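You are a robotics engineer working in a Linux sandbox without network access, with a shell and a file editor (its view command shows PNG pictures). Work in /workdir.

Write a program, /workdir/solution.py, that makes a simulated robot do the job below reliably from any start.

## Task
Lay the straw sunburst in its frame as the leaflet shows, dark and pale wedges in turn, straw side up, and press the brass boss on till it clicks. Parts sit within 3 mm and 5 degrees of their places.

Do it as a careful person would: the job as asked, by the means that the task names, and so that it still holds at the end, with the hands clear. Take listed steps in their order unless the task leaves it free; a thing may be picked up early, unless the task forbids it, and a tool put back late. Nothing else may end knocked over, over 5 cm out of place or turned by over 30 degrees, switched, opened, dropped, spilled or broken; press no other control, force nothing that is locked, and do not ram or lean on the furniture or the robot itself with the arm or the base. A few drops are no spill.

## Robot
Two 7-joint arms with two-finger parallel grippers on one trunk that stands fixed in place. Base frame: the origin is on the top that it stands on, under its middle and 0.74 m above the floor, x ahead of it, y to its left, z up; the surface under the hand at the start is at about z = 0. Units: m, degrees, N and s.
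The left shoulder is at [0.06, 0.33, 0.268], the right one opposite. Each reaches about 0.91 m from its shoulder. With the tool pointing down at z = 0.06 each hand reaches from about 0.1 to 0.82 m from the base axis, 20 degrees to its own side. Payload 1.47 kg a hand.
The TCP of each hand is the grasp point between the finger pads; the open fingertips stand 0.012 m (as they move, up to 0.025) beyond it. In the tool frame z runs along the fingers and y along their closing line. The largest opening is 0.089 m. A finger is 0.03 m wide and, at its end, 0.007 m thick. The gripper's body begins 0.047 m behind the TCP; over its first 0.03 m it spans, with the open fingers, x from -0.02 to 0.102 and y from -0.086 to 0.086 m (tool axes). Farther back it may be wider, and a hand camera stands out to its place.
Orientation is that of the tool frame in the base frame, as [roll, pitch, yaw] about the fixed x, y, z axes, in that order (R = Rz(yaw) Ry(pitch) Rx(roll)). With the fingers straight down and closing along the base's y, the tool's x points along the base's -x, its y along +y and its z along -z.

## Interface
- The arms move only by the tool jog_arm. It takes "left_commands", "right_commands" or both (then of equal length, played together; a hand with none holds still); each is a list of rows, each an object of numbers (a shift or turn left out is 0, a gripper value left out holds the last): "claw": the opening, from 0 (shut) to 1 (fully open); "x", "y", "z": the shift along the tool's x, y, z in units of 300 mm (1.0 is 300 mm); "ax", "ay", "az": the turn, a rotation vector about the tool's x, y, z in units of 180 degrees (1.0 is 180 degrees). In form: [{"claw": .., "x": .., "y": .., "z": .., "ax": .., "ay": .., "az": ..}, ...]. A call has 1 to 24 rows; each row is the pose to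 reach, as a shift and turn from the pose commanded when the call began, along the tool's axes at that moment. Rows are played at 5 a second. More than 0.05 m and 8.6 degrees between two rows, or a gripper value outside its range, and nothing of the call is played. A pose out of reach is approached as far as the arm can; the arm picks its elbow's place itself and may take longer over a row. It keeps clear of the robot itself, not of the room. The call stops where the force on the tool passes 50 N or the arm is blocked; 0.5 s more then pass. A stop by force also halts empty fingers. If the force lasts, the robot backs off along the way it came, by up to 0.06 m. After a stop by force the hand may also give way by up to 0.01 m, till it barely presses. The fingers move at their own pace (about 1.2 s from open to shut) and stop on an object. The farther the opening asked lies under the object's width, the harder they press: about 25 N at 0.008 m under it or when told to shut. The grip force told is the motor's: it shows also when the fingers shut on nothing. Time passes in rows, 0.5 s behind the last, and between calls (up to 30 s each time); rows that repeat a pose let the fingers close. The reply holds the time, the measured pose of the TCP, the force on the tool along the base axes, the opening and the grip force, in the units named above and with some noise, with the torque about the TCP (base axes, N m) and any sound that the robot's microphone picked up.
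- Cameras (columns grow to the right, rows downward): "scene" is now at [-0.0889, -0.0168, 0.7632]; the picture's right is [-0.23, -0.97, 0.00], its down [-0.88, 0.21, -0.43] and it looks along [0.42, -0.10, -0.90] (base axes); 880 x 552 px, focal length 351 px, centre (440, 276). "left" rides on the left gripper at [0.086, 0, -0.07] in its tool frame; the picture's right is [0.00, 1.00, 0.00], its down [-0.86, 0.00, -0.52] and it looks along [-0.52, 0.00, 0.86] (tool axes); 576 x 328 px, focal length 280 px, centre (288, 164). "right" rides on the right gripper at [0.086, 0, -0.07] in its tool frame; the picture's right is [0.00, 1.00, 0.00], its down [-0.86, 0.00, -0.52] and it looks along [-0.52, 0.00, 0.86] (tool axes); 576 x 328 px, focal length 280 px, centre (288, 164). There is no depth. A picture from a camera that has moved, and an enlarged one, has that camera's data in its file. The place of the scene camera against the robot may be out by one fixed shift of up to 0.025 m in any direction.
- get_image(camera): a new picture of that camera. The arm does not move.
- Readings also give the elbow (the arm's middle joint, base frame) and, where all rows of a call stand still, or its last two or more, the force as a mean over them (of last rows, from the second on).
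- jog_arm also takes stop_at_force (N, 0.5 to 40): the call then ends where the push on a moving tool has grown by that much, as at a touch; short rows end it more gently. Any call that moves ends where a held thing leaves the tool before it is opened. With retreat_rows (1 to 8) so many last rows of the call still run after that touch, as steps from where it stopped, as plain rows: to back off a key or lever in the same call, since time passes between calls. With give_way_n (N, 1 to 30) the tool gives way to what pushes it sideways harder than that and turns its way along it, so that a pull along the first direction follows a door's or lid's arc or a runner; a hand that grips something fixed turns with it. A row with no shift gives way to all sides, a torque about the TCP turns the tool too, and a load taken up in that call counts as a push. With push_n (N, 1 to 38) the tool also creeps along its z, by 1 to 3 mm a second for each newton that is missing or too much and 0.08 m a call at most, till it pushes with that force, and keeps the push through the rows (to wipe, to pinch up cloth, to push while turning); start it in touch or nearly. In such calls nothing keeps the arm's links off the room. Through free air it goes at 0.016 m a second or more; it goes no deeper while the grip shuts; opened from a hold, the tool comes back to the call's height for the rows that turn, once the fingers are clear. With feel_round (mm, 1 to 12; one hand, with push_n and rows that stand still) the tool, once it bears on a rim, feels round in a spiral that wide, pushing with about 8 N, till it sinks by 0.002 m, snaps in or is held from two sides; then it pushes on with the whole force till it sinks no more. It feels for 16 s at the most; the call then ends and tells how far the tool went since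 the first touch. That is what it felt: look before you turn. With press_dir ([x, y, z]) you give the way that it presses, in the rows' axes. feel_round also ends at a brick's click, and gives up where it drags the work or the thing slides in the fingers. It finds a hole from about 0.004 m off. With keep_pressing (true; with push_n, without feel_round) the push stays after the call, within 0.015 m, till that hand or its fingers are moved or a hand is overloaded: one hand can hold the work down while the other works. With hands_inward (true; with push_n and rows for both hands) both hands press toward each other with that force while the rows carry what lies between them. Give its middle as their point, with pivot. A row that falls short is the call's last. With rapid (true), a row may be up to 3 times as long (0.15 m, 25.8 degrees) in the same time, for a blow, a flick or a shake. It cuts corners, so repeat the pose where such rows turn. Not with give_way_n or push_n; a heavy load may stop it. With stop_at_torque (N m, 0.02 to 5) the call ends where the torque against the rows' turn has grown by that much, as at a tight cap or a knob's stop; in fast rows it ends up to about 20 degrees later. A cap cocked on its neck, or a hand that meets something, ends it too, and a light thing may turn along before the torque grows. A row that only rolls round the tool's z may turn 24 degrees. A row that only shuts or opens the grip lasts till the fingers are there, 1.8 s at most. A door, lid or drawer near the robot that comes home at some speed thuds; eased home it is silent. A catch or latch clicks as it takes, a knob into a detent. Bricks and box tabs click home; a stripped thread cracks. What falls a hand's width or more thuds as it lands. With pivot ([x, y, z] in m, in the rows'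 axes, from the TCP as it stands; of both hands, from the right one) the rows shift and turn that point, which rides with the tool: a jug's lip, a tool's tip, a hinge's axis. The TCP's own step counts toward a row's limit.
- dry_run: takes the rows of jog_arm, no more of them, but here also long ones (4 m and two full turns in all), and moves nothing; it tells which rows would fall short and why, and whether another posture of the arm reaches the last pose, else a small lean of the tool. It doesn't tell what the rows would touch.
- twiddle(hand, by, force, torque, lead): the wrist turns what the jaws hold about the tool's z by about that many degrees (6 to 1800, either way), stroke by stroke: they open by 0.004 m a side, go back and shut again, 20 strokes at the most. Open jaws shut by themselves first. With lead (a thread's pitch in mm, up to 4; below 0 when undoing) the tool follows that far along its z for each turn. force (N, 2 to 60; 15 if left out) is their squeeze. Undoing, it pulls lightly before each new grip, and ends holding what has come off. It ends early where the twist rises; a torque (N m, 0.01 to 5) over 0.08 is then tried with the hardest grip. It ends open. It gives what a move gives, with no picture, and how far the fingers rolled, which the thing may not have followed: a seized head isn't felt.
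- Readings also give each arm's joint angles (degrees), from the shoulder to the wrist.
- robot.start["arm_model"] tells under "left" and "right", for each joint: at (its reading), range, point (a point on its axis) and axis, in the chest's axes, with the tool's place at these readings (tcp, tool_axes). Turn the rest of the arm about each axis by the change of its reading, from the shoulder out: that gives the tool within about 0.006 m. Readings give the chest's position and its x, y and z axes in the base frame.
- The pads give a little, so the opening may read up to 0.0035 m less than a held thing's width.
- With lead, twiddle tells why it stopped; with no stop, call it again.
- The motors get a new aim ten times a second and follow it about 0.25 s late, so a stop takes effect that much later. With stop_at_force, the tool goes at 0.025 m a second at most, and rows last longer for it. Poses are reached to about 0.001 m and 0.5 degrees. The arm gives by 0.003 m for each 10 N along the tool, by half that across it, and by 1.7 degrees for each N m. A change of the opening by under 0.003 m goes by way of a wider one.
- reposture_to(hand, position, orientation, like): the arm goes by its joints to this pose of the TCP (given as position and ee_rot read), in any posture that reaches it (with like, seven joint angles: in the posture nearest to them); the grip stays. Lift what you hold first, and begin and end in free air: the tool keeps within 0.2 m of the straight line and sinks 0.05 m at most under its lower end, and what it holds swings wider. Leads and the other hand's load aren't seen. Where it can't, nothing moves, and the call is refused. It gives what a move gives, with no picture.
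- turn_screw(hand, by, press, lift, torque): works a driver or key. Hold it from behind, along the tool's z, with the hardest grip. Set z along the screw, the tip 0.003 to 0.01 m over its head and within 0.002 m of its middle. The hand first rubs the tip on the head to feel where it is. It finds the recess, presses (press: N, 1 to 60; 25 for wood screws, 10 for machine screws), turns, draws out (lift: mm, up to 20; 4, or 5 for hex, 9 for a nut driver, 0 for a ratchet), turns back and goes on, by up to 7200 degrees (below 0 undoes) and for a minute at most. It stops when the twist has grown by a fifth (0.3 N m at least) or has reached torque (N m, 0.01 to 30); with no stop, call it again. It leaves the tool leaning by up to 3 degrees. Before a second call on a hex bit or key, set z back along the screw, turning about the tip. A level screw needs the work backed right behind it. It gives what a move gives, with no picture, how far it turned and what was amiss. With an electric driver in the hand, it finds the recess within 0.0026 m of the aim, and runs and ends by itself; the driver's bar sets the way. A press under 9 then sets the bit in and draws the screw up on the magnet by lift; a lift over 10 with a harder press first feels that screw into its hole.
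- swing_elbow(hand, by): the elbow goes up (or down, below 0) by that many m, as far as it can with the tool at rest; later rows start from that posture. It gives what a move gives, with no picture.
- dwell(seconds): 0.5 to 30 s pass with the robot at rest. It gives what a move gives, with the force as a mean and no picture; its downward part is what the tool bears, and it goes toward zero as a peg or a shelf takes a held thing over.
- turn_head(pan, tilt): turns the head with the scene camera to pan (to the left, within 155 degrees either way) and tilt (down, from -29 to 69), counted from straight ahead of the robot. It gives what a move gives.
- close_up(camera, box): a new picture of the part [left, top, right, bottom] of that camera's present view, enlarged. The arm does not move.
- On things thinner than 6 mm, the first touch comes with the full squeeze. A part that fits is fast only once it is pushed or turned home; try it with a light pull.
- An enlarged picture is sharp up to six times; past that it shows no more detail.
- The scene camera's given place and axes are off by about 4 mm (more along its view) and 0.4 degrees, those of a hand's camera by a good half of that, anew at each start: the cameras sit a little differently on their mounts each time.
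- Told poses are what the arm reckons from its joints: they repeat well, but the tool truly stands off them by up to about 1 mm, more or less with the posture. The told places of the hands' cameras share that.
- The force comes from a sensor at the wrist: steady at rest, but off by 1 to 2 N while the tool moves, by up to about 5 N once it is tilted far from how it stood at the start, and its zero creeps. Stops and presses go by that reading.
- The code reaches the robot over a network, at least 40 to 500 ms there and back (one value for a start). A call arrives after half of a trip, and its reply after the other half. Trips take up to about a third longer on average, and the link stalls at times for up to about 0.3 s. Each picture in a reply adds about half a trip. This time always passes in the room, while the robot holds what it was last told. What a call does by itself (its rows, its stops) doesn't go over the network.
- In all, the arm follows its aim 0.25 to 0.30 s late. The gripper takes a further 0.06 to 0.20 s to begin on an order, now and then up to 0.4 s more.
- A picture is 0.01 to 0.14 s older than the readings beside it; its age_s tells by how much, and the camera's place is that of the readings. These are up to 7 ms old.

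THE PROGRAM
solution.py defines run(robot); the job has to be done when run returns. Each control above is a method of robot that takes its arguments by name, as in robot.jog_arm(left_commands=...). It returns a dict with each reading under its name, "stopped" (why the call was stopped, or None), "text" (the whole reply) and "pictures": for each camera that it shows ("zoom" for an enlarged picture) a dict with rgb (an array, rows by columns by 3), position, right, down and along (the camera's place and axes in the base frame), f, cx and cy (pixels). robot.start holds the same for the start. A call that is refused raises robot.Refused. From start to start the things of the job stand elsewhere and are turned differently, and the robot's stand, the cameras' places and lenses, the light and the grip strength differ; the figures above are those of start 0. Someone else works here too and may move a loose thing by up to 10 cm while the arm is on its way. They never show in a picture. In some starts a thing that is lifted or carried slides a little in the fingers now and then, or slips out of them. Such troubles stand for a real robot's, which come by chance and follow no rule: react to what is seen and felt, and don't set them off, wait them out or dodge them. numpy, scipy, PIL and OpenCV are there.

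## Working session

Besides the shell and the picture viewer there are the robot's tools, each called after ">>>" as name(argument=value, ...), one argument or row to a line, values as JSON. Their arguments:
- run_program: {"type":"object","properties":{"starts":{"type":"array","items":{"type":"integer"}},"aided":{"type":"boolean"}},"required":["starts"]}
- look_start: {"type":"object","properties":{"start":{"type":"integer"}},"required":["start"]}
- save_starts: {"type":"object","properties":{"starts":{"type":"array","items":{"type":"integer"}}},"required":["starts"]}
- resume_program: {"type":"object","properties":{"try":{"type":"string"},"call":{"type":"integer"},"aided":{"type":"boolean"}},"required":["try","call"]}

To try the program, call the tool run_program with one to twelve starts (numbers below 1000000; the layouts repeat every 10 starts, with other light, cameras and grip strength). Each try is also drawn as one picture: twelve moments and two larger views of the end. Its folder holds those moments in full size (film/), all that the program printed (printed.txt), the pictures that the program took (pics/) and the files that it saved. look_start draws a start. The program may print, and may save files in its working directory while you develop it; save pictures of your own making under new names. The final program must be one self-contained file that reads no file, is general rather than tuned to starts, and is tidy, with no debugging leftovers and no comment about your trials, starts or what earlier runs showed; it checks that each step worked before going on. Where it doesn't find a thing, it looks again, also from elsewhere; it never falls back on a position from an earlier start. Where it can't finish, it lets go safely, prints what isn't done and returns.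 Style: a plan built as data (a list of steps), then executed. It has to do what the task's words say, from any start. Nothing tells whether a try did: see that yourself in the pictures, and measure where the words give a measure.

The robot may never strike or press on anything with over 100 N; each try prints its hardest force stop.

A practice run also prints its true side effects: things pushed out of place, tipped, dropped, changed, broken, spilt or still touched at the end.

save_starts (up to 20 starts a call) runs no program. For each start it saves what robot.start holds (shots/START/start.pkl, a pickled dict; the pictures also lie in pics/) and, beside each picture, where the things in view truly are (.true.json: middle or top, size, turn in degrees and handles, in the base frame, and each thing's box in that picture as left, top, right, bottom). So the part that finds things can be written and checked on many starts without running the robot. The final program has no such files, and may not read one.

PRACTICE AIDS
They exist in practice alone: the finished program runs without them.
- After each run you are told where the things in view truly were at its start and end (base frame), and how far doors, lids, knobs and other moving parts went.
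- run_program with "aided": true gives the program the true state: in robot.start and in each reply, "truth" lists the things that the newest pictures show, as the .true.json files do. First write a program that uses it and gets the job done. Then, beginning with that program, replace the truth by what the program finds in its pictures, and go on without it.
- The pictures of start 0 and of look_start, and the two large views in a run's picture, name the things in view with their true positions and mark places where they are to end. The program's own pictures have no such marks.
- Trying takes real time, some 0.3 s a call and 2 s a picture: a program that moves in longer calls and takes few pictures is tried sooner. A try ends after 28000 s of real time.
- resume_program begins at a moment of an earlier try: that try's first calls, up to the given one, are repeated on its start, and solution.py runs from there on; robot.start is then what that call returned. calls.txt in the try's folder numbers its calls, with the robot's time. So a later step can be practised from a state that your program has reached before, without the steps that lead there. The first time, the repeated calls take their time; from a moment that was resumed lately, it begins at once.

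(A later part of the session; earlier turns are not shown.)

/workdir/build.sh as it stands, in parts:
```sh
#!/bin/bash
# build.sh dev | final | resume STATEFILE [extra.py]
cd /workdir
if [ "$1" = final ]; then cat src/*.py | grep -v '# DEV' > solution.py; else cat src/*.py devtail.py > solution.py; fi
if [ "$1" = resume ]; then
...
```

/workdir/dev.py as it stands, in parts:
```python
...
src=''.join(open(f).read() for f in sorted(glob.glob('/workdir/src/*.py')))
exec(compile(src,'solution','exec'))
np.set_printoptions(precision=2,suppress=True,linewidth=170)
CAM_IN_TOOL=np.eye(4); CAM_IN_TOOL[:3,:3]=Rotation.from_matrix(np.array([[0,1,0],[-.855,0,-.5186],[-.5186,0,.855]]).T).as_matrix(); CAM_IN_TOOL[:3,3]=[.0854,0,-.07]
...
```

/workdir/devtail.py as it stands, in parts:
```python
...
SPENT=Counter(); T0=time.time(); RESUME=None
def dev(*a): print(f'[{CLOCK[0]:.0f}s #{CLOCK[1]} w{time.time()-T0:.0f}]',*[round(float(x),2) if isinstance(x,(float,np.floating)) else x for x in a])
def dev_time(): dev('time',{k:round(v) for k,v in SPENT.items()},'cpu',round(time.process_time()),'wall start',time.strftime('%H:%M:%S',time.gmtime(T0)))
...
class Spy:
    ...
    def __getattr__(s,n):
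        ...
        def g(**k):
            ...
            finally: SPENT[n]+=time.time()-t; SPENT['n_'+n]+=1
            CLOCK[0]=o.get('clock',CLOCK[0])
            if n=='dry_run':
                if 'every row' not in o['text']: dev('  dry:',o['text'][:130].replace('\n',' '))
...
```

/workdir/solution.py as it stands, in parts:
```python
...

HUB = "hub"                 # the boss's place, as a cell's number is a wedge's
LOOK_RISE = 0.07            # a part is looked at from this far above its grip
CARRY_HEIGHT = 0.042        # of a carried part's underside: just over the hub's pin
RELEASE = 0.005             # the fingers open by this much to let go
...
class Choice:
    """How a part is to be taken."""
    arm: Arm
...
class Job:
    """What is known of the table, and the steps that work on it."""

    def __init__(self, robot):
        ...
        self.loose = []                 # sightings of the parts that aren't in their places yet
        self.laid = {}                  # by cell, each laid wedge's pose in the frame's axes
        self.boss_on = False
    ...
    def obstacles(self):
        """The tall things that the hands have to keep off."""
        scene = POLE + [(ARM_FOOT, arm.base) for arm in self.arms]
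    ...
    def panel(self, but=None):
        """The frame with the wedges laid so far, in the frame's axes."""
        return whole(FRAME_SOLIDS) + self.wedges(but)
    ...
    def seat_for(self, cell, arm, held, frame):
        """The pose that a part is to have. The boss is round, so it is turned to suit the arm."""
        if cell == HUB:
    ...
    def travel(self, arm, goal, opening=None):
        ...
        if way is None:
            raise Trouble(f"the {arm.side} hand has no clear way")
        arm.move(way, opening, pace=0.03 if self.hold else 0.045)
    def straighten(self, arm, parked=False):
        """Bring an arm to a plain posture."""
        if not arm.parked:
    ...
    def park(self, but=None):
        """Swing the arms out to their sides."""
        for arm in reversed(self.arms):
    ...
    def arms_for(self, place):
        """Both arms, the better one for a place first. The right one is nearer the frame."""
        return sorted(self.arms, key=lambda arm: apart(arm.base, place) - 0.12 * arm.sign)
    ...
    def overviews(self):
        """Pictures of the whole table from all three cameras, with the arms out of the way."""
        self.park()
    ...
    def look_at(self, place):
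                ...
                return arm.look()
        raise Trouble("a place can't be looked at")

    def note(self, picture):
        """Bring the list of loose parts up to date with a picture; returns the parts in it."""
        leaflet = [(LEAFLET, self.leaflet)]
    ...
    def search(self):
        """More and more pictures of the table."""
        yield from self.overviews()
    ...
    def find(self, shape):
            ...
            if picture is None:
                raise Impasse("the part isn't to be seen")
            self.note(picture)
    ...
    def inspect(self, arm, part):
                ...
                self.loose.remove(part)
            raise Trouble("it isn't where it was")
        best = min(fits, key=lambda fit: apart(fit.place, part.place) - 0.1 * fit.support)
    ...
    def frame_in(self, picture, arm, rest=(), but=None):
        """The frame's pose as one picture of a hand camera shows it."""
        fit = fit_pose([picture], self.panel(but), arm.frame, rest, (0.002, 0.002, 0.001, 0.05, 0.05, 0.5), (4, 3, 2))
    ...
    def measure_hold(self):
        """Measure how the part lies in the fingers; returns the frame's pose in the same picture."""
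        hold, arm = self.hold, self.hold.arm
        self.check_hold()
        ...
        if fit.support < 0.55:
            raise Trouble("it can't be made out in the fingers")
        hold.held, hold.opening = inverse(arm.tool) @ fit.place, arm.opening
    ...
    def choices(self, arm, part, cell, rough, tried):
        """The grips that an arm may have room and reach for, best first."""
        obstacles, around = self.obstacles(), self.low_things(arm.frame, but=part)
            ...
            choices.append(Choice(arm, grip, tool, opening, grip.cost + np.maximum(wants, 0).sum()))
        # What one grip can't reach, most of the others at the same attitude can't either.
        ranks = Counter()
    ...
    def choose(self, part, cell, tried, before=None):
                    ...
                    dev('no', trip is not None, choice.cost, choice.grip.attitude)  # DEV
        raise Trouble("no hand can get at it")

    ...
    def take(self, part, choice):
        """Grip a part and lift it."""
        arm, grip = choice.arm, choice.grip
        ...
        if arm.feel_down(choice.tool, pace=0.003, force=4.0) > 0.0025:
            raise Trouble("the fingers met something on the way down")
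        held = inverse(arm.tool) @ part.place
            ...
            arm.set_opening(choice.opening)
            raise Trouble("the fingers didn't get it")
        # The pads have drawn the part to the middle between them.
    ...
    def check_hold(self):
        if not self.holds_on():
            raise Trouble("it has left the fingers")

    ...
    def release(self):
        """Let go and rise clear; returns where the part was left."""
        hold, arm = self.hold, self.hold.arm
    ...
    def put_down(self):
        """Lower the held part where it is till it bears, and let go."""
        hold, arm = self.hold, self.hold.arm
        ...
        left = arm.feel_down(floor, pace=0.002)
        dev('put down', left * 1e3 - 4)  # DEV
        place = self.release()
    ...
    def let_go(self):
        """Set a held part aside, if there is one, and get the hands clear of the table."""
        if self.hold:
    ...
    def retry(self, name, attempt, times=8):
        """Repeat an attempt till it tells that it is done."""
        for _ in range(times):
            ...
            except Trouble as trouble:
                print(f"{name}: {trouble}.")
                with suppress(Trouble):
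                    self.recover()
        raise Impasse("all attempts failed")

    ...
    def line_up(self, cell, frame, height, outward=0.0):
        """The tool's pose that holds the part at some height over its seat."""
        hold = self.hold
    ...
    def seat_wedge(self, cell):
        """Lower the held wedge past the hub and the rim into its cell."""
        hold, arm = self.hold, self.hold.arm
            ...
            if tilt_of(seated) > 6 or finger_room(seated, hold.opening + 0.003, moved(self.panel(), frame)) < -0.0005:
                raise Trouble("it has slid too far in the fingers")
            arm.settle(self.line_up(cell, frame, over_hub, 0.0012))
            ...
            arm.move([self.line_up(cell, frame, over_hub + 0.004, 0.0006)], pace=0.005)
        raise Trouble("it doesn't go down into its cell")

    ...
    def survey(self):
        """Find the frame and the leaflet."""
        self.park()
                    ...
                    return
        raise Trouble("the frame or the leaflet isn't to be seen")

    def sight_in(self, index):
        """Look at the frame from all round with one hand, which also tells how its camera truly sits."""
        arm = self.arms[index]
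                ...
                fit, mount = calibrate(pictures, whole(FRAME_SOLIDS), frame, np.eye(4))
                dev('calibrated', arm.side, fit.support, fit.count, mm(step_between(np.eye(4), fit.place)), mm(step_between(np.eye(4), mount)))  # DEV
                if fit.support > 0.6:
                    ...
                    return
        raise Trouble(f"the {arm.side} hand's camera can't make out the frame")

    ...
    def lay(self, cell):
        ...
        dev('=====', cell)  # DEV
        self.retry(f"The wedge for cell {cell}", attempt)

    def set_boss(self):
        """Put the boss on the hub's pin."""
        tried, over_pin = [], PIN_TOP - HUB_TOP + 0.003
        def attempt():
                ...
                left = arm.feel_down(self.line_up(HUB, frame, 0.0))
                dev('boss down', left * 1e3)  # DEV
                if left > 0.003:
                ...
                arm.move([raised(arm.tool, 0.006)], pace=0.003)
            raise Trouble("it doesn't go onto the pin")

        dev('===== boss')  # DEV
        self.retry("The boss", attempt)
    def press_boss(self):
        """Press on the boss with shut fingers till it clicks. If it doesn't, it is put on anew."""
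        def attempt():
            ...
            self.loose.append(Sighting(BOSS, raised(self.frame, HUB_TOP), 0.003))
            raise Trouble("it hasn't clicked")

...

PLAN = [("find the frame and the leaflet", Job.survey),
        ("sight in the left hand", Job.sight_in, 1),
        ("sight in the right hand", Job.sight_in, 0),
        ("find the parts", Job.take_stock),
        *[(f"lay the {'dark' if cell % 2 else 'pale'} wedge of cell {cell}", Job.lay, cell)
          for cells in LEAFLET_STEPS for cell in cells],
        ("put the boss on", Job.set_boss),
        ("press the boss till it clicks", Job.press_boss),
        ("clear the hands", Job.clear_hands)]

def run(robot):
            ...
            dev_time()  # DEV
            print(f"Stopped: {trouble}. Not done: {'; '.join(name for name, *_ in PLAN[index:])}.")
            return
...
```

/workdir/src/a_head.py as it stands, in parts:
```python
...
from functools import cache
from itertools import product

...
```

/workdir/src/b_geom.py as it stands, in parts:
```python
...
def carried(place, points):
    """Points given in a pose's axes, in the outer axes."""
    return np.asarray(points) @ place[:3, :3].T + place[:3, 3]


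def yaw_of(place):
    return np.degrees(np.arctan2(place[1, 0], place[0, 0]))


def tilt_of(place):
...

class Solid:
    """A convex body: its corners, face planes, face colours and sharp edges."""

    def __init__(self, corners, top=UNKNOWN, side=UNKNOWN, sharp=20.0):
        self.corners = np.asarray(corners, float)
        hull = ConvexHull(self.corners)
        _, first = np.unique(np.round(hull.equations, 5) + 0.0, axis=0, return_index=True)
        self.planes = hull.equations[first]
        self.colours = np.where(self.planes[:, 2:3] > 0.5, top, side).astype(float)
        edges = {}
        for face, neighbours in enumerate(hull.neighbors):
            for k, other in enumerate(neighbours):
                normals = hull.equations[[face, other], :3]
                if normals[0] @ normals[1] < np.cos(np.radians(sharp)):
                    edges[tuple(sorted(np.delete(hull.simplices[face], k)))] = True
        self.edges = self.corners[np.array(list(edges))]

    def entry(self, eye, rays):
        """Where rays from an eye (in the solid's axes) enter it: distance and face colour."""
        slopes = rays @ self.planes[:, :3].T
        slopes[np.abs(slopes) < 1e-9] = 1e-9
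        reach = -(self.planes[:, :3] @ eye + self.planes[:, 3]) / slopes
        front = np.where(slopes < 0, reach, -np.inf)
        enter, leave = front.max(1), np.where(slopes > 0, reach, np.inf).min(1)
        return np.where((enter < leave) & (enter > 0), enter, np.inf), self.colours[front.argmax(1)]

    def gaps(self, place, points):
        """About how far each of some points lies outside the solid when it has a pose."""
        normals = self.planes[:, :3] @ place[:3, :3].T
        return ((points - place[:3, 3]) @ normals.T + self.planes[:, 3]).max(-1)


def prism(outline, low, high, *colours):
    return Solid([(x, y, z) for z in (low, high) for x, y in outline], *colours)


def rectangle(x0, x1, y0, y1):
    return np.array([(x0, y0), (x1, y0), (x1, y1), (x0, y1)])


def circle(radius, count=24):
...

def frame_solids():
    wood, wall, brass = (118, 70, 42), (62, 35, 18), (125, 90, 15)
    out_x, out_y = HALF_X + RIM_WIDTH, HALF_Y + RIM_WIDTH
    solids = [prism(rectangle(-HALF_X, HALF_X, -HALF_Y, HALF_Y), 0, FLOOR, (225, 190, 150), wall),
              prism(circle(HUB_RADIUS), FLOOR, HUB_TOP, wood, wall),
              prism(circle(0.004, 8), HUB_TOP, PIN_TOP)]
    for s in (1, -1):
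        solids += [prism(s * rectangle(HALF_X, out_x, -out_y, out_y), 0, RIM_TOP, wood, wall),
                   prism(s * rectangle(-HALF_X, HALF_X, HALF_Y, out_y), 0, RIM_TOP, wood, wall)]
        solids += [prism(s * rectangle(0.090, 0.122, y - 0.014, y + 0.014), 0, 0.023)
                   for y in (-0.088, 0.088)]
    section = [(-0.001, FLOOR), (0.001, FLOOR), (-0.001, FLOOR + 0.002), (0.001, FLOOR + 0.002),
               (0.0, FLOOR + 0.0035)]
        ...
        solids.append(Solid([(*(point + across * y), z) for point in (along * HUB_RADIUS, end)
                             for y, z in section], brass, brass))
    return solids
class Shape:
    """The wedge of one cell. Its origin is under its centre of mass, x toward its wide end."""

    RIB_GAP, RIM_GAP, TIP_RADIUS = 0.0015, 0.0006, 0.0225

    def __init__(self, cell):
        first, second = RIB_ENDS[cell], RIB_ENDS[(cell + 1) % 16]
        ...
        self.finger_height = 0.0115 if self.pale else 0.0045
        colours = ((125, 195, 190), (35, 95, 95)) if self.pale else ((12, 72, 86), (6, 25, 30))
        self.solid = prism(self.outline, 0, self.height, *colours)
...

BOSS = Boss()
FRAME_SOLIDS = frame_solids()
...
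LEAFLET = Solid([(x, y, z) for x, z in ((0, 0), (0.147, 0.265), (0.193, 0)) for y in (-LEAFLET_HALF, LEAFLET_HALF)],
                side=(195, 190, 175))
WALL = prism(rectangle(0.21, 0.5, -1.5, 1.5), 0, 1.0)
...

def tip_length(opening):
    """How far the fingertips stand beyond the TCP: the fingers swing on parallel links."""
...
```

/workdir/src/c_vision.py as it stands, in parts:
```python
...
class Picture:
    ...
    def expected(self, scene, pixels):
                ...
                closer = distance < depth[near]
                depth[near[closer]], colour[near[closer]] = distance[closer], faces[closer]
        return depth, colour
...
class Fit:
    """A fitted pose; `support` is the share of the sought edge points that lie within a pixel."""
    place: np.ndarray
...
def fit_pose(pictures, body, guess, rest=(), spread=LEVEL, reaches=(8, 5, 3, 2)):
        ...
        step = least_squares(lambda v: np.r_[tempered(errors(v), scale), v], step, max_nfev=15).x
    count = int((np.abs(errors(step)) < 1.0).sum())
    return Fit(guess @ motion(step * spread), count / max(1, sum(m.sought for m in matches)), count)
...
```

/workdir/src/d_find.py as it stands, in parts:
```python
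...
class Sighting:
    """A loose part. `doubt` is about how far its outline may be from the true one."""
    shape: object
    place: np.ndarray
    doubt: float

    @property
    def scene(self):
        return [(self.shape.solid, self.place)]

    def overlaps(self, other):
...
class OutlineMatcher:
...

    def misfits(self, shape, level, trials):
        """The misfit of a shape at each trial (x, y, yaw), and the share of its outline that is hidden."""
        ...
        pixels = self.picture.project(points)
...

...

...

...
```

>>> resume_program(
  try="015_start3",
  call=35,
  aided=true,
)

```text
start 3: the program ran to its end; ended at 188 s after 63 calls; force stops 0; side effects: none; picture: runs/016_start3/film.png
truly, at the start (base frame, m): thin dark wedge middle [0.185, 0.167, 0.005], turned 22.0 degrees; thick pale wedge middle [0.242, -0.4, 0.009], turned -58.0 degrees; thin dark wedge middle [0.604, -0.549, 0.005], turned 68.0 degrees; thick pale wedge middle [0.508, -0.109, 0.009], turned 79.0 degrees; thick pale wedge middle [0.087, -0.102, 0.009], turned -72.0 degrees; thin dark wedge middle [0.414, 0.333, 0.005], turned -34.0 degrees; thick pale wedge middle [0.332, -0.601, 0.009], turned -123.0 degrees; thin dark wedge middle [0.443, -0.427, 0.005], turned 173.0 degrees; thick pale wedge middle [0.467, 0.202, 0.009], turned -168.0 degrees; thin dark wedge middle [0.215, 0.345, 0.005], turned -15.0 degrees; thick pale wedge middle [0.336, -0.443, 0.009], turned 82.0 degrees; thin dark wedge middle [0.51, 0.092, 0.005], turned 13.0 degrees; thick pale wedge middle [0.423, -0.597, 0.009], turned 91.0 degrees; thin dark wedge middle [0.132, -0.209, 0.005], turned -48.0 degrees; thick pale wedge middle [0.224, 0.022, 0.009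], turned 163.0 degrees; brass boss middle [0.488, -0.247, 0.009], turned -58.0 degrees
truly, at the end (base frame, m): thin dark wedge middle [0.185, 0.167, 0.005], turned 22.0 degrees; thick pale wedge middle [0.242, -0.4, 0.009], turned -58.0 degrees; thin dark wedge middle [0.604, -0.549, 0.005], turned 68.0 degrees; thick pale wedge middle [0.508, -0.109, 0.009], turned 79.0 degrees; thin dark wedge middle [0.11, -0.571, 0.005], turned 92.0 degrees; thick pale wedge middle [0.087, -0.102, 0.009], turned -72.0 degrees; thin dark wedge middle [0.414, 0.333, 0.005], turned -34.0 degrees; thick pale wedge middle [0.332, -0.601, 0.009], turned -123.0 degrees; thin dark wedge middle [0.478, -0.4, 0.005], turned 174.0 degrees; thick pale wedge middle [0.467, 0.202, 0.009], turned -168.0 degrees; thin dark wedge middle [0.215, 0.345, 0.005], turned -15.0 degrees; thick pale wedge middle [0.336, -0.443, 0.009], turned 82.0 degrees; thin dark wedge middle [0.51, 0.092, 0.005], turned 13.0 degrees; thick pale wedge middle [0.423, -0.597, 0.009], turned 91.0 degrees; thin dark wedge middle [0.131, -0.2, 0.005], turned -47.0 degrees; thick pale wedge middle [0.224, 0.022, 0.009], turned 163.0 degrees
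w112] anti True A every row is in reach
[120s #57 w117] B every row is in reach
[124s #58 w121] [ 115.4  -98.4 -100.9  160.3   22.9   -7.3 -126.2] [ -5.   13.9 -10.1 154.5  75.7  95.3  10.6] [ 0.23 -0.57  0.22] [0.18 0.35 0.54]
[124s #59 w121]  gap 4.0 every row is in reach
[124s #60 w122]  gap 8.0 every row is in reach
[124s #61 w122]  gap 14.0 every row is in reach
[124s #62 w122]  gap 24.0 every row is in reach
[124s #63 w122]  gap 34.0 every row is in reach
[128s #65 w128] met [ 0.1 -0.1 -0.6]
[137s #71 w140] anti False A every row is in reach
[140s #73 w144] B every row is in reach
[144s #74 w148] [ 15.2   7.1   9.1 154.3 112.8  81.4  16.8] [  67.9  -66.5  -91.2  164.8   31.3   43.7 -124.2] [ 0.14 -0.3   0.55] [0.01 0.6  0.38]
[144s #75 w149]  gap 4.0 every row is in reach
[144s #76 w149]  gap 8.0 every row is in reach
[144s #77 w150]  gap 14.0 every row is in reach
[144s #78 w150]  gap 24.0 every row is in reach
[144s #79 w150]  gap 34.0 every row is in reach
[148s #81 w155] met [-0.1 -0.2 -0.3]
[157s #87 w166] perp True A every row is in reach
[161s #89 w172]   dry: left hand would fall short: row 3, 4 (row 3: the arm would meet the robot's body; short by 0.017 m and 9.0 degrees; no clear postu
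[161s #89 w172] B left hand would fall short: row 3, 4 (row 3: the arm would meet the robot's body; short by 0.017 m and 9.0 degrees; no clear posture reaches the last pose from 
[166s #90 w178]   >> jog_arm left hand out of reach, approached as far as the arm can: row 14 (row 14: the arm would meet the robot's body; short by 0.015 m and 7.0 degrees)
[166s #90 w178] the left arm stopped short (None)
[174s #93 w188] perp False A every row is in reach
[180s #95 w195]   dry: left hand would fall short: row 3, 4 (row 3: the arm would meet the robot's body; short by 0.066 m and 24.0 degrees; no clear post
[180s #95 w195] B left hand would fall short: row 3, 4 (row 3: the arm would meet the robot's body; short by 0.066 m and 24.0 degrees; no clear posture reaches the last pose from
[182s #96 w197]   >> jog_arm left hand out of reach, approached as far as the arm can: row 7 (row 7: joint 4 at its end (1 is at the shoulder); short by 0.01 m and 4.0 degrees)
[182s #96 w197] the left arm stopped short (None)
[188s #98 w204] time {'dwell': 1, 'n_dwell': 1, 'reposture_to': 37, 'n_reposture_to': 11, 'jog_arm': 77, 'n_jog_arm': 27, 'get_image': 8, 'n_get_image': 6, 'dry_run': 9, 'n_dry_run': 18} cpu 2 wall start 15:39:39
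The sunburst is laid and the boss has clicked home.
```

```bash
cd /workdir; head -12 runs/016_start3/printed.txt | cut -c1-250; ls runs/016_start3/pics | tail -14; python - <<'EOF'
import cv2,glob,numpy as np
fs=sorted(glob.glob('/workdir/runs/016_start3/pics/*scene.png'))[-4:]
ims=[cv2.imread(f) for f in fs]
cv2.imwrite('/workdir/tmp/a.png',np.vstack([ims[1],ims[3]]))
EOF
```

```text
[92s #41 w84] touch -0.16 [0.5 0.4 0. ]
[95s #42 w88] None [ 39.94 -25.22  -8.41  -0.08  -0.    -0.17] [0.4 0.3 0.1]
[96s #44 w91] stock 17 found 0(89,-108,0,-72;2.2) 1(131,-204,0,-47;1.2) 4(249,-413,0,-58;1.0) 2(330,-611,0,-123;4.7)
[106s #48 w99] touch -0.16 [0.2 0.7 0.5]
[109s #49 w103] None [ 31.34 -38.37   0.26  -0.2    0.    -0.01] [-1.8 -1.   5.4]
[110s #51 w106] stock 17 found 3(468,-400,0,174;1.0) 0(421,-590,0,88;3.9) 6(324,-607,0,-123;2.7) 6(335,-438,0,83;3.8) 4(244,-440,0,44;4.2) boss(487,-249,0,-1;2.5)
[116s #55 w112] anti True A every row is in reach
[120s #57 w117] B every row is in reach
[124s #58 w121] [ 115.4  -98.4 -100.9  160.3   22.9   -7.3 -126.2] [ -5.   13.9 -10.1 154.5  75.7  95.3  10.6] [ 0.23 -0.57  0.22] [0.18 0.35 0.54]
[124s #59 w121]  gap 4.0 every row is in reach
[124s #60 w122]  gap 8.0 every row is in reach
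[124s #61 w122]  gap 14.0 every row is in reach
046_left.json
046_left.png
058_right.json
058_right.png
067_right.json
067_right.png
082_scene.json
082_scene.png
084_scene.json
084_scene.png
100_scene.json
100_scene.png
102_scene.json
102_scene.png
```

View /workdir/tmp/a.png

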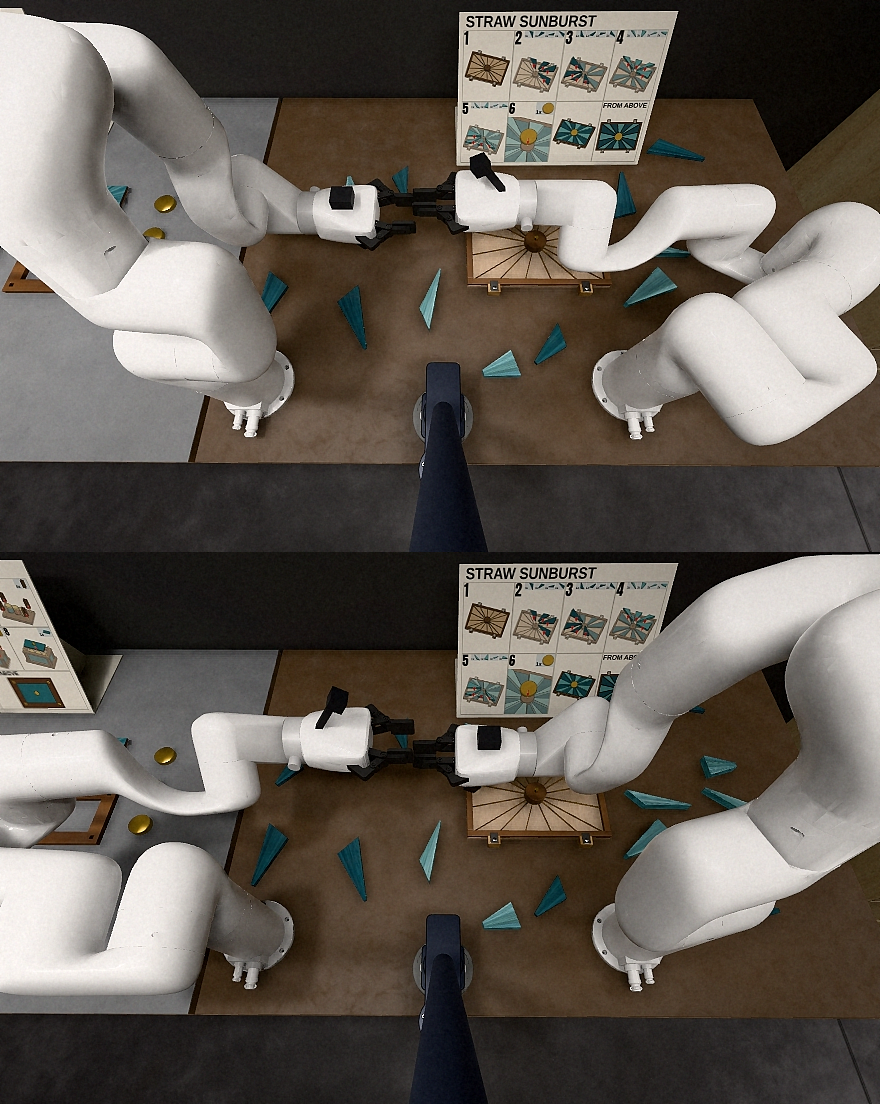

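```bash
cd /workdir; grep -B3 -A1 "aside" runs/014*/printed.txt | grep -E "chosen|gripped" | cut -c1-150 | head; cp -r src tmp/src_v1; python - <<'EOF'
from dev import *
for s in SHAPES: print(s.name, np.round(s.outline*1e3).tolist(), round(s.taper,2))
fs=[f for f in sorted(glob.glob('runs/014_start0/pics/*.png')) if 655<int(f.split('/')[-1][:3])<700]
ims=[]
for f in fs:
    p=pic(f); q=p.project(np.array([.168,-.083,.01]))
    if p.inside(q,20) and 'scene' not in f:
        x,y=q.astype(int); im=cv2.copyMakeBorder(p.rgb.astype(np.uint8),80,80,80,80,0)[y:y+160,x:x+160]; ims.append(cv2.resize(im[:,:,::-1],None,fx=2,fy=2)); print(f,p.smooth[y,x])
sheet(ims[:4],4)
EOF
```

```text
[397s #205 ] chosen 5.38 (180, -16) grip [ -8.18   1.86 -29.73] open 12.0 twist 126.95
[408s #211 ] gripped 28.33 28.8 [ 0.06  0.21 -0.26  0.03  0.   -0.44] [ 81.9 -30.4  24.8 180.5   3.7  40.4 138.2]
[765s #396 ] chosen 1.63 (0, 8) grip [-11.62   0.   -30.72] open 12.0 twist -19.94
[778s #402 ] gripped 35.89 36.7 [-0.12 -0.34 -0.06  0.03  0.1  -0.48] [-19.9 -31.3 -21.5 180.7 -22.8  38.5  -3.6]
[1043s #550 ] chosen 3.0 (0, 24) grip [ -5.05  -0.   -33.05] open 12.0 twist -65.38
[1052s #554 ] gripped 33.35 36.7 [ 0.15  0.12 -0.23 -0.14  0.1  -0.08] [-12.6 -27.2  -5.3 179.4  19.8  46.7  29. ]
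pale wedge 0 [[-38.0, -5.0], [24.0, -24.0], [24.0, 24.0], [-38.0, 5.0]] 0.61
dark wedge 1 [[-47.0, -5.0], [17.0, -20.0], [41.0, 22.0], [-47.0, 2.0]] 0.45
pale wedge 2 [[-71.0, -3.0], [22.0, -14.0], [58.0, 16.0], [-71.0, -0.0]] 0.25
dark wedge 3 [[-75.0, -1.0], [54.0, -25.0], [33.0, 24.0], [-75.0, 4.0]] 0.37
pale wedge 4 [[-67.0, -3.0], [40.0, -27.0], [40.0, 27.0], [-67.0, 3.0]] 0.44
dark wedge 5 [[-75.0, -4.0], [33.0, -24.0], [54.0, 25.0], [-75.0, 1.0]] 0.37
pale wedge 6 [[-71.0, 0.0], [58.0, -16.0], [22.0, 14.0], [-71.0, 3.0]] 0.25
dark wedge 7 [[-47.0, -2.0], [41.0, -22.0], [17.0, 20.0], [-47.0, 5.0]] 0.45
runs/014_start0/pics/663_right.png [214.02 172.04 135.41]
runs/014_start0/pics/675_right.png [2.59 1.14 0.16]
runs/014_start0/pics/679_right.png [206.7  165.64 130.15]
runs/014_start0/pics/681_right.png [8.25 6.02 1.54]
```

View /workdir/tmp/a.png

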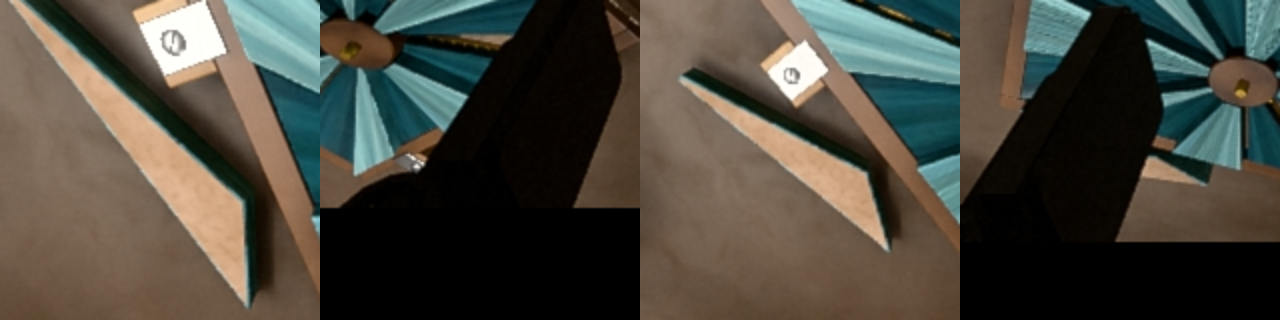

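```bash
cd /workdir; python - <<'EOF'
def sub(p,pairs):
    s=open(p).read()
    for a,b in pairs:
        if isinstance(a,tuple):
            i=s.index(a[0]); j=s.index(a[1],i) if a[1] else len(s); s=s[:i]+b+s[j:]
        else:
            assert a in s,(p,a); s=s.replace(a,b,1)
    open(p,'w').write(s)
open('sub.py','w').write('''def sub(p,pairs):
    s=open(p).read()
    for a,b in pairs:
        if isinstance(a,tuple):
            i=s.index(a[0]); j=s.index(a[1],i) if a[1] else len(s); s=s[:i]+b+s[j:]
        else:
            assert a in s,(p,a); s=s.replace(a,b,1)
    open(p,'w').write(s)
''')
sub('src/b_geom.py',[
(("class Solid:","def prism"),'''class Solid:
    """A convex body: its corners, face planes and sharp edges.

    `paint` holds the colour of a face that looks up and that of one in the shade.
    """

    def __init__(self, corners, paint=(UNKNOWN, UNKNOWN), underside=None):
        self.corners = np.asarray(corners, float)
        hull = ConvexHull(self.corners)
        _, first = np.unique(np.round(hull.equations, 5) + 0.0, axis=0, return_index=True)
        self.planes, self.triangles = hull.equations[first], self.corners[hull.simplices]
        self.palette = np.array([*paint, *(underside or paint)], float)
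        edges = {}
        for face, neighbours in enumerate(hull.neighbors):
            for k, other in enumerate(neighbours):
                normals = hull.equations[[face, other], :3]
                if normals[0] @ normals[1] < np.cos(np.radians(20)):
                    edges[tuple(sorted(np.delete(hull.simplices[face], k)))] = True
        self.edges = self.corners[np.array(list(edges))]

    def shades(self, places):
        """For each face, its row in the palette when the solid has a pose (or each of several)."""
        return (places[..., 2, :3] @ self.planes[:, :3].T < 0.5) + 2 * (self.planes[:, 2] < -0.9)

    def entry(self, eye, rays):
        """Where rays from an eye (in the solid's axes) enter it: distance and face."""
        slopes = rays @ self.planes[:, :3].T
        slopes[np.abs(slopes) < 1e-9] = 1e-9
        reach = -(self.planes[:, :3] @ eye + self.planes[:, 3]) / slopes
        front = np.where(slopes < 0, reach, -np.inf)
        enter, leave = front.max(1), np.where(slopes > 0, reach, np.inf).min(1)
        return np.where((enter < leave) & (enter > 0), enter, np.inf), front.argmax(1)

    def gaps(self, place, points):
        """About how far each of some points lies outside the solid when it has a pose."""
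        normals = self.planes[:, :3] @ place[:3, :3].T
        return ((points - place[:3, 3]) @ normals.T + self.planes[:, 3]).max(-1)

    @cache
    def skin(self, count):
        """Points spread evenly over the surface, and the face that each lies on."""
        a, b, c = self.triangles.transpose(1, 0, 2)
        areas, index = np.linalg.norm(np.cross(b - a, c - a), axis=1).cumsum(), np.arange(count) + 0.5
        k = np.searchsorted(areas, index / count * areas[-1])
        out, across = np.sqrt(index * 0.7549 % 1)[:, None], (index * 0.5698 % 1)[:, None]
        points = a[k] + out * (b[k] - a[k] + across * (c[k] - b[k]))
        return points, (points @ self.planes[:, :3].T + self.planes[:, 3]).argmax(1)

    def lying_on(self, down, centre):
        """The axes of the solid as it lies on the face that looks some way: z is up, the origin under a centre."""
        face = self.planes[(self.planes[:, :3] @ down).argmax()]
        up = -face[:3]
        ahead = unit((1, 0, 0) - up[0] * up)
        axes = np.eye(4)
        axes[:3] = np.c_[ahead, np.cross(up, ahead), up, centre + up * (face[:3] @ centre + face[3])]
        return axes


'''),
("def prism(outline, low, high, *colours):\n    return Solid([(x, y, z) for z in (low, high) for x, y in outline], *colours)",
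 "def prism(outline, low, high, *paints):\n    return Solid([(x, y, z) for z in (low, high) for x, y in outline], *paints)"),
(("def frame_solids","    section ="),'''def frame_solids():
    wood, plywood, brass = ((118, 70, 42), (62, 35, 18)), ((225, 190, 150), (62, 35, 18)), ((125, 90, 15),) * 2
    out_x, out_y = HALF_X + RIM_WIDTH, HALF_Y + RIM_WIDTH
    solids = [prism(rectangle(-HALF_X, HALF_X, -HALF_Y, HALF_Y), 0, FLOOR, plywood),
              prism(circle(HUB_RADIUS), FLOOR, HUB_TOP, wood),
              prism(circle(0.004, 8), HUB_TOP, PIN_TOP)]
    for s in (1, -1):
        solids += [prism(s * rectangle(HALF_X, out_x, -out_y, out_y), 0, RIM_TOP, wood),
                   prism(s * rectangle(-HALF_X, HALF_X, HALF_Y, out_y), 0, RIM_TOP, wood)]
        solids += [prism(s * rectangle(0.090, 0.122, y - 0.014, y + 0.014), 0, 0.023)
                   for y in (-0.088, 0.088)]
'''),
("for y, z in section], brass, brass))","for y, z in section], brass))"),
('''    """The wedge of one cell. Its origin is under its centre of mass, x toward its wide end."""
''','''    """The wedge of one cell. Its origin is under its centre of mass, x toward its wide end.

    `lies` are the axes that it has lying straw side up, upside down and on either long side.
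    """
'''),
(("        colours = ((125, 195","BOSS = Boss"),'''        straw = ((125, 195, 190), (30, 85, 80)) if self.pale else ((12, 72, 86), (6, 25, 30))
        self.solid = prism(self.outline, 0, self.height, straw, ((205, 165, 128), (110, 80, 55)))
        self.lies = [self.solid.lying_on(down, np.array([0, 0, self.height / 2]))
                     for down in ((0, 0, -1), (0, 0, 1), (-0.3, -1, 0), (-0.3, 1, 0))]
        self.name = f"{'pale' if self.pale else 'dark'} wedge {cell}"  # DEV


class Boss:
    """The brass boss: a short cylinder under a low dome."""

    outline, height, finger_height, lies = circle(BOSS_RADIUS), BOSS_WALL, 0.0025, [np.eye(4)]
    name = "brass boss"  # DEV
    solid = Solid([(x, y, z) for radius, z in ((BOSS_RADIUS, 0), (BOSS_RADIUS, BOSS_WALL), (0.020, 0.0135),
                                               (0.008, BOSS_HEIGHT)) for x, y in circle(radius, 36)],
                  ((170, 125, 10), (150, 105, 5)))


UPRIGHT, UPSIDE_DOWN = 0, 1
'''),
("                side=(195, 190, 175))","                ((195, 190, 175),) * 2)"),
("def tip_length",'''def lie_of(shape, place):
    """Which of a shape's lies a pose is nearest to."""
    return int(np.argmax([(place @ lie)[2, 2] for lie in shape.lies]))


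def tip_length'''),
('''    return np.asarray(points) @ place[:3, :3].T + place[:3, 3]
''','''    return np.asarray(points) @ place[:3, :3].T + place[:3, 3]


def carried_by_each(places, points):
    places = np.asarray(places)
    return points @ places[:, :3, :3].transpose(0, 2, 1) + places[:, None, :3, 3]
'''),
])
sub('src/c_vision.py',[
("depth[near[closer]], colour[near[closer]] = distance[closer], faces[closer]",
 "depth[near[closer]] = distance[closer]\n                colour[near[closer]] = solid.palette[solid.shades(place)[faces[closer]]]"),
("that lie within a pixel.","that were found there."),
("count = int((np.abs(errors(step)) < 1.0).sum())","count = int((np.abs(errors(step)) < 1.5).sum())"),
])
sub('src/d_find.py',[
('''    """A loose part. `doubt` is about how far its outline may be from the true one."""
    shape: object
    place: np.ndarray
    doubt: float
''','''    """A loose part. `doubt` is about how far its outline may be from the true one.

    A stray has just been traced and may lie anyhow; all others lie flat and upright on the table.
    """
    shape: object
    place: np.ndarray
    doubt: float
    stray: bool = False
'''),
("def misfits(self, shape, level, trials)","def misfits(self, shape, trials)"),
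("level + ~facing * shape.height","~facing * shape.height"),
("def best(self, shape, level, spots)","def best(self, shape, spots)"),
("self.misfits(shape, level, trials)[0]","self.misfits(shape, trials)[0]"),
("self.misfits(shape, level, around","self.misfits(shape, around"),
("self.misfits(shape, level, trials)","self.misfits(shape, trials)"),
("pose(x, y, level, yaw)","pose(x, y, 0.0, yaw)"),
(("def find_parts","    covered ="),'''def find_parts(picture, shapes, ignore, may_lie_at):
    """The parts of some shapes (wedges, or the boss) on the table, but for what `ignore` covers."""
'''),
('''            if not 0.0004 < area < 0.014 or len(points) < 12:
''','''            if not 0.0004 < area < 0.014 or len(points) < 12 or not may_lie_at(points.mean(0)):
'''),
(("            fits = [matcher.best","            inside = "),'''            best, hidden = min((matcher.best(shape, spots) for shape in shapes), key=lambda fit: fit[0].doubt)
'''),
("fit.support > 0.55 and fit.count > 40","fit.support > 0.62 and fit.count > 40"),
])
open('src/d_trace.py','w').write('''

# ---------------------------------------------------------------------------------------------
# Tracing a stray part, which may lie on any face and on top of other things
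# ---------------------------------------------------------------------------------------------

def tints(colours):
    """Colours as two hues and a brightness, each in units of its usual spread."""
    r, g, b = np.moveaxis(colours, -1, 0)
    total = r + g + b + 40
    return np.stack([(g + b - 2 * r) / total / 0.16, (g - b) / total / 0.10, np.log(total) / 0.45], -1)


class Evidence:
    """For each pixel, how much better each colour of a missing solid explains it than a known scene does."""

    STEP, WORST, ANYTHING = 2, 6.0, 3.0

    def __init__(self, picture, scene, solid):
        self.picture, self.solid = picture, solid
        grid = np.stack(np.meshgrid(*[np.arange(1, size, self.STEP) for size in picture.size]), -1)
        depth, known = picture.expected(scene, grid.reshape(-1, 2))
        self.depth, known = depth.reshape(grid.shape[:2]), known.reshape(*grid.shape[:2], 3)
        seen = sampled(picture.smooth, grid)
        seen = tints(seen * np.clip(np.nanmedian(known / (seen + 1), axis=(0, 1)), 0.7, 1.4))

        def misfit(colours, worst):
            return np.fmin(((seen - tints(colours)) ** 2).sum(-1), worst)

        base = np.min([misfit(np.roll(known, shift, (0, 1)), self.ANYTHING)
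                       for shift in product((-1, 0, 1), repeat=2)], axis=0)
        clear = ~glare_mask(picture)[grid[..., 1], grid[..., 0]]
        self.gains = np.array([(base - misfit(colour, self.WORST)) * clear for colour in solid.palette])

    def cells(self, points):
        """The rows and columns at which points show, and whether nothing known hides them."""
        pixels = self.picture.project(points)
        columns, rows = np.moveaxis(np.clip(pixels, 0, self.picture.size - 2).astype(int) // self.STEP, -1, 0)
        distance = np.linalg.norm(points - self.picture.eye, axis=-1)
        return rows, columns, self.picture.inside(pixels) & (distance < self.depth[rows, columns] + 0.002)

    def near(self, points):
        """How much of the missing solid's colours shows round some points."""
        rows, columns, shown = self.cells(points)
        return cv2.GaussianBlur(np.maximum(self.gains.max(0), 0), (0, 0), 7)[rows, columns] * shown

    def merits(self, places, points, faces):
        """The gain that the solid brings at each of some poses, given the points of its skin there."""
        rows, columns, shown = self.cells(points)
        normals = self.solid.planes[faces, :3] @ places[:, :3, :3].transpose(0, 2, 1)
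        facing = np.maximum((unit(self.picture.eye - points) * normals).sum(-1), 0)
        return (self.gains[self.solid.shades(places)[:, faces], rows, columns] * facing * shown).mean(1)


class Relief:
    """The heights of a scene's tops round a place."""

    STEP, SIZE = 0.001, 600

    def __init__(self, scene, place):
        self.origin = place[:2, 3] - self.STEP * self.SIZE / 2
        self.heights = np.zeros((self.SIZE, self.SIZE))
        for solid, local in scene:
            corners = carried(local, solid.corners)
            outline = cv2.convexHull(np.float32((corners[:, :2] - self.origin) / self.STEP))[:, 0]
            covered = fill(np.zeros(self.heights.shape, np.uint8), outline)
            self.heights = np.maximum(self.heights, covered * corners[:, 2].max())

    def clearances(self, points):
        cells = np.clip(((points[..., :2] - self.origin) / self.STEP).astype(int), 0, self.SIZE - 1)
        return points[..., 2] - self.heights[cells[..., 1], cells[..., 0]]


def trace(pictures, shape, lead, scene):
    """The pose of a part that lies within a hand's length of some place, among a known scene; or None."""
    views, relief = [Evidence(picture, scene, shape.solid) for picture in pictures], Relief(scene, lead)

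    def merits(places, count):
        skin, faces = shape.solid.skin(count)
        points = carried_by_each(places, skin)
        gaps = relief.clearances(points)
        unsound = np.maximum(-gaps - 0.001, 0).mean(1) + 0.1 * np.maximum(gaps.min(1) - 0.001, 0)
        return 4 * np.mean([view.merits(places, points, faces) for view in views], axis=0) - unsound / 0.001

    spots = np.array([(x, y, 0) for x, y in product(np.arange(-0.16, 0.161, 0.008), repeat=2)]) + lead[:3, 3]
    spots[:, 2] += 0.008 - relief.clearances(spots)
    spots = spots[np.argsort(-sum(view.near(spots) for view in views))[:150]]
    starts = []
    for lie in shape.lies:
        places = np.array([pose(x, y, 0, yaw) for x, y, _ in spots for yaw in range(0, 360, 15)]) @ inverse(lie)
        gaps = relief.clearances(carried_by_each(places, shape.solid.skin(120)[0]))
        places[:, 2, 3] -= np.percentile(gaps, 8, axis=1)
        starts += list(places[np.argsort(-merits(places, 120))[:10]])

    places, random = np.array(starts), np.random.default_rng(0)
    for keep, size, count in ((40, 1.0, 120), (16, 0.6, 240), (8, 0.3, 480), (4, 0.15, 960)):
        places = places[np.argsort(-merits(places, count))[:keep]]
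        for _ in range(8):
            steps = random.normal(size=(30, 6)) * (random.random((30, 6)) < 0.5) * (0.006, 0.003, 0.003, 10, 5, 5)
            around = places[:, None] @ np.array([np.eye(4)] + [motion(step * size) for step in steps])
            best = merits(around.reshape(-1, 4, 4), count).reshape(len(places), -1).argmax(1)
            places = around[np.arange(len(places)), best]

    fits = [fit_pose(pictures, whole([shape.solid]), place, scene, (0.003,) * 3 + (4.0,) * 3, (5, 3, 2, 2))
            for place in places]
    worth = merits(np.array([fit.place for fit in fits]), 960)
    best = int(np.argmax(worth + [fit.support for fit in fits]))
    dev('traced', merits(places, 960), worth, np.array([fit.support for fit in fits]), fits[best].count, 'lie', lie_of(shape, fits[best].place), 'tilt', tilt_of(fits[best].place @ shape.lies[lie_of(shape, fits[best].place)]), fits[best].place[:3, 3] * 1e3, yaw_of(fits[best].place))  # DEV
    return fits[best].place if worth[best] > 0.25 and fits[best].support > 0.55 else None
''')
sub('src/e_arm.py',[
("def finger_points",'''def backed(tool, by):
    """A tool pose drawn back along the fingers."""
    return tool @ pose(z=-by)


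def finger_points'''),
('''        return 0.19 < apart(tool @ pose(z=-0.27), self.base) < 0.82 and abs(self.twist(tool)) < 168''',
 '''        return 0.19 < self.stretch(tool) < 0.82 and abs(self.twist(tool)) < 168'''),
('''    def may_reach''','''    def stretch(self, tool):
        """How far the wrist is from the arm's base at a tool pose."""
        return apart(backed(tool, 0.27), self.base)

    def may_reach'''),
(("            poses = np.array(poses)\n","        def ways"),'''            cloud, wrist = carried_by_each(poses, points), [self.stretch(place) - 0.21 for place in poses]
            return np.array([wrist] + [room_for(cloud, [obstacle]) for obstacle in obstacles]).T

'''),
(("    def feel_down","    def set_opening"),'''    def feel_to(self, target, pace=0.001, force=3.0):
        """Go down toward a pose till something is touched; returns how far above it the tool ends."""
        way = in_steps([self.tool, target], pace)
        for first in range(0, len(way), 24):
            if self.play(way[first:first + 24], stop_at_force=force):
                break
        return self.tool[2, 3] - target[2, 3]

'''.replace('feel_to','feel_down')),
])
sub('src/f_grip.py',[
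(("PAD_HALF = ","def finger_room"),'''PAD_HALF = 0.015
LAY, TURN_OVER, SHIFT = "lay", "turn over", "shift"


@dataclass(eq=False)
class Grip:
    """A way to take a part: to lay it, to turn it over, or only to shift it to a better place.

    `tool` is the tool's pose in the part's axes and `span` the part's width across the fingers then;
    `held` is the part's pose in the tool's axes once the fingers have squared it.
    """
    purpose: str
    tool: np.ndarray
    span: float
    held: np.ndarray
    cost: float
    attitude: tuple


def tool_on(shape, lie, middle, heading, lean, height):
    """The pose of the tool whose fingertips straddle a lying part at some x, and the part's width there."""
    stance, edges = shape.lies[lie] @ pose(x=middle, yaw=heading), shape.solid.edges
    outline = carried(inverse(stance), np.linspace(edges[:, 0], edges[:, 1], 2400 // len(edges)).reshape(-1, 3))
    across = outline[np.abs(outline[:, 0]) <= PAD_HALF, 1]
    span, height = np.ptp(across), height + PAD_HALF * abs(np.sin(np.radians(lean)))
    stance = stance @ pose(y=(across.max() + across.min()) / 2, z=height)
    return stance @ motion([0, 0, 0, 0, lean, 0]) @ pose(z=tip_length(min(span, FULL_OPENING))) @ DOWN, span


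def deep_height(shape):
    """How high over a part's underside the fingertips are in a deep grip."""
    return max(0.0017, 0.4 * shape.finger_height)


@cache
def grips_for(shape, lie, purpose):
    """The grips on a lying part that serve a purpose, best first.

    A wedge tapers, so the pads pinch it with the edges nearer its wide end: `along` is how far from
    its centre of mass. To be turned over it is taken near its tip, which leaves room for the other hand.
    """
    rough = purpose == SHIFT
    if shape is BOSS:
        stances = [(0.0, heading, heading, 0.0) for heading in range(0, 360, 15)]
    else:
        last = -0.015 if purpose == TURN_OVER else min(shape.outline[1:3, 0].min() - 0.003, 0.021)
        stances = [(along - PAD_HALF, end + slant, end, abs(along) / 0.008 + abs(slant) / 15 + end / 120)
                   for along in np.arange(-0.024, last, 0.008 if rough else 0.004)
                   for end in (0, 180) for slant in ((0, 15, -15, 30, -30) if rough else [0])]
    deep = deep_height(shape) if lie <= UPSIDE_DOWN else 0.002
    depths = [(0, shape.finger_height if purpose == LAY else deep, 0.0)]
    if rough:
        depths += [(lean, deep, abs(lean) / 8) for lean in (8, -8, 16, -16, 24, -24)]
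        depths += [(0, shape.height - 0.0035, 2.0)]
    grips = []
    for (middle, heading, squared, cost), (lean, height, extra) in product(stances, depths):
        pinch_rise = max(0.0, -2 * PAD_HALF * np.sin(np.radians(lean)) * np.cos(np.radians(squared)))
        if shape is BOSS or height + pinch_rise < shape.height - 0.003:
            tool, span = tool_on(shape, lie, middle, heading, lean, height)
            held = inverse(tool_on(shape, lie, middle, squared, lean, height)[0])
            grips.append(Grip(purpose, tool, span, held, cost + extra, (heading, lean)))
    return sorted((grip for grip in grips if grip.span < FULL_OPENING - 0.010), key=lambda grip: grip.cost)


'''),
('''    """Points round the foot and the top of a part."""
    return carried(place, stacked(dotted(shape.outline, 0.01), 0.0, shape.height))''',
'''    """Points round the foot and the top of a part."""
    return carried(place, stacked(dotted(shape.outline, 0.01), 0.0, shape.height))


def fingertips_on(point, attitude):
    """The pose, at some attitude, in which the shut fingertips touch a point from above."""
    tips = carried(attitude, finger_points(0.0))
    return pose(*(point - tips[tips[:, 2] < tips[:, 2].min() + 0.0005].mean(0))) @ attitude'''),
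])
EOF
cat > src/g_job.py <<'EOF'


# ---------------------------------------------------------------------------------------------
# The job
# ---------------------------------------------------------------------------------------------

HUB = "hub"                 # the boss's place, as a cell's number is a wedge's
LOOK_RISE = 0.07            # a part is looked at from this far above its grip
CARRY_HEIGHT = 0.042        # of a carried part's underside: just over the hub's pin
RELEASE = 0.005             # the fingers open by this much to let go
HEAD_VIEWS = ((0, 64), (-15, 58), (15, 58), (-30, 64), (30, 64))
SEARCH_PLACES = [pose(x, y) for y in (-0.62, -0.42, -0.14, 0.14, 0.38) for x in (0.20, 0.48)]
SPARE_PLACES = [pose(x, y) for x in np.arange(0.14, 0.55, 0.02) for y in np.arange(-0.62, 0.39, 0.02)]
MEETING_PLACES = [pose(x, y, 0.16) for y in (0.08, 0.02, 0.14) for x in (0.34, 0.39)]


@dataclass
class Hold:
    """A part in a hand: the lie that it is to be put down in, its pose in the tool's axes, and the opening."""
    arm: Arm
    shape: object
    lie: int
    held: np.ndarray
    opening: float

    @property
    def place(self):
        return self.arm.tool @ self.held

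    @property
    def bottom(self):
        return carried(self.place, self.shape.solid.corners)[:, 2].min()

    @property
    def points(self):
        return np.vstack([hand_points(self.opening), part_points(self.shape, self.held)])

    def tool_for(self, place):
        return place @ inverse(self.held)


@dataclass
class Choice:
    """How a part is to be taken."""
    arm: Arm
    grip: Grip
    tool: np.ndarray
    opening: float
    cost: float

    @property
    def view(self):
        return backed(self.tool, LOOK_RISE)

    @property
    def in_view(self):
        away = step_between(self.arm.tool, self.view)
        return np.linalg.norm(away[:3]) < 0.025 and np.linalg.norm(away[3:]) < 20


class Job:
    """What is known of the table, and the steps that work on it."""

    def __init__(self, robot):
        self.robot = robot
        self.arms = [Arm(robot, "right"), Arm(robot, "left")]
        self.frame = self.leaflet = self.hold = None
        self.frame_in_scene = None      # the frame's pose as the scene camera has it
        self.loose = []                 # sightings of the parts that lie on the table
        self.lead = None                # where the part in work was last, if it has gone astray
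        self.laid = {}                  # by cell, each laid wedge's pose in the frame's axes
        self.boss_on = False

    # -- What stands where

    def obstacles(self):
        """The tall things that the hands have to keep off."""
        scene = POLE + [(ARM_FOOT, arm.base) for arm in self.arms]
        if self.leaflet is not None:
            scene += [(LEAFLET, self.leaflet), (WALL, pose(*self.leaflet[:2, 3]))]
        return scene

    def panel(self):
        """The frame with the wedges laid so far, in the frame's axes."""
        return whole(FRAME_SOLIDS) + [(shape_for(cell).solid, place) for cell, place in self.laid.items()]

    def low_things(self, arm, but=None):
        return moved(self.panel(), arm.frame) + [(part.shape.solid, part.place) for part in self.loose if part is not but]

    def hand_room(self, tool, opening, around):
        """How far the hand stays off the tall things, and its body off the table and what lies around."""
        local = hand_points(opening)
        body = carried(tool, local[local[:, 2] < -0.04])
        low = min(body[:, 2].min(), room_for(body, around)) if body[:, 2].min() < 0.06 else np.inf
        return min(low, room_for(carried(tool, local), self.obstacles()))

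    def over_frame(self, point, margin=0.0):
        x, y, _ = carried(inverse(self.frame), point)
        return abs(x) < HALF_X + RIM_WIDTH + margin and abs(y) < HALF_Y + RIM_WIDTH + margin

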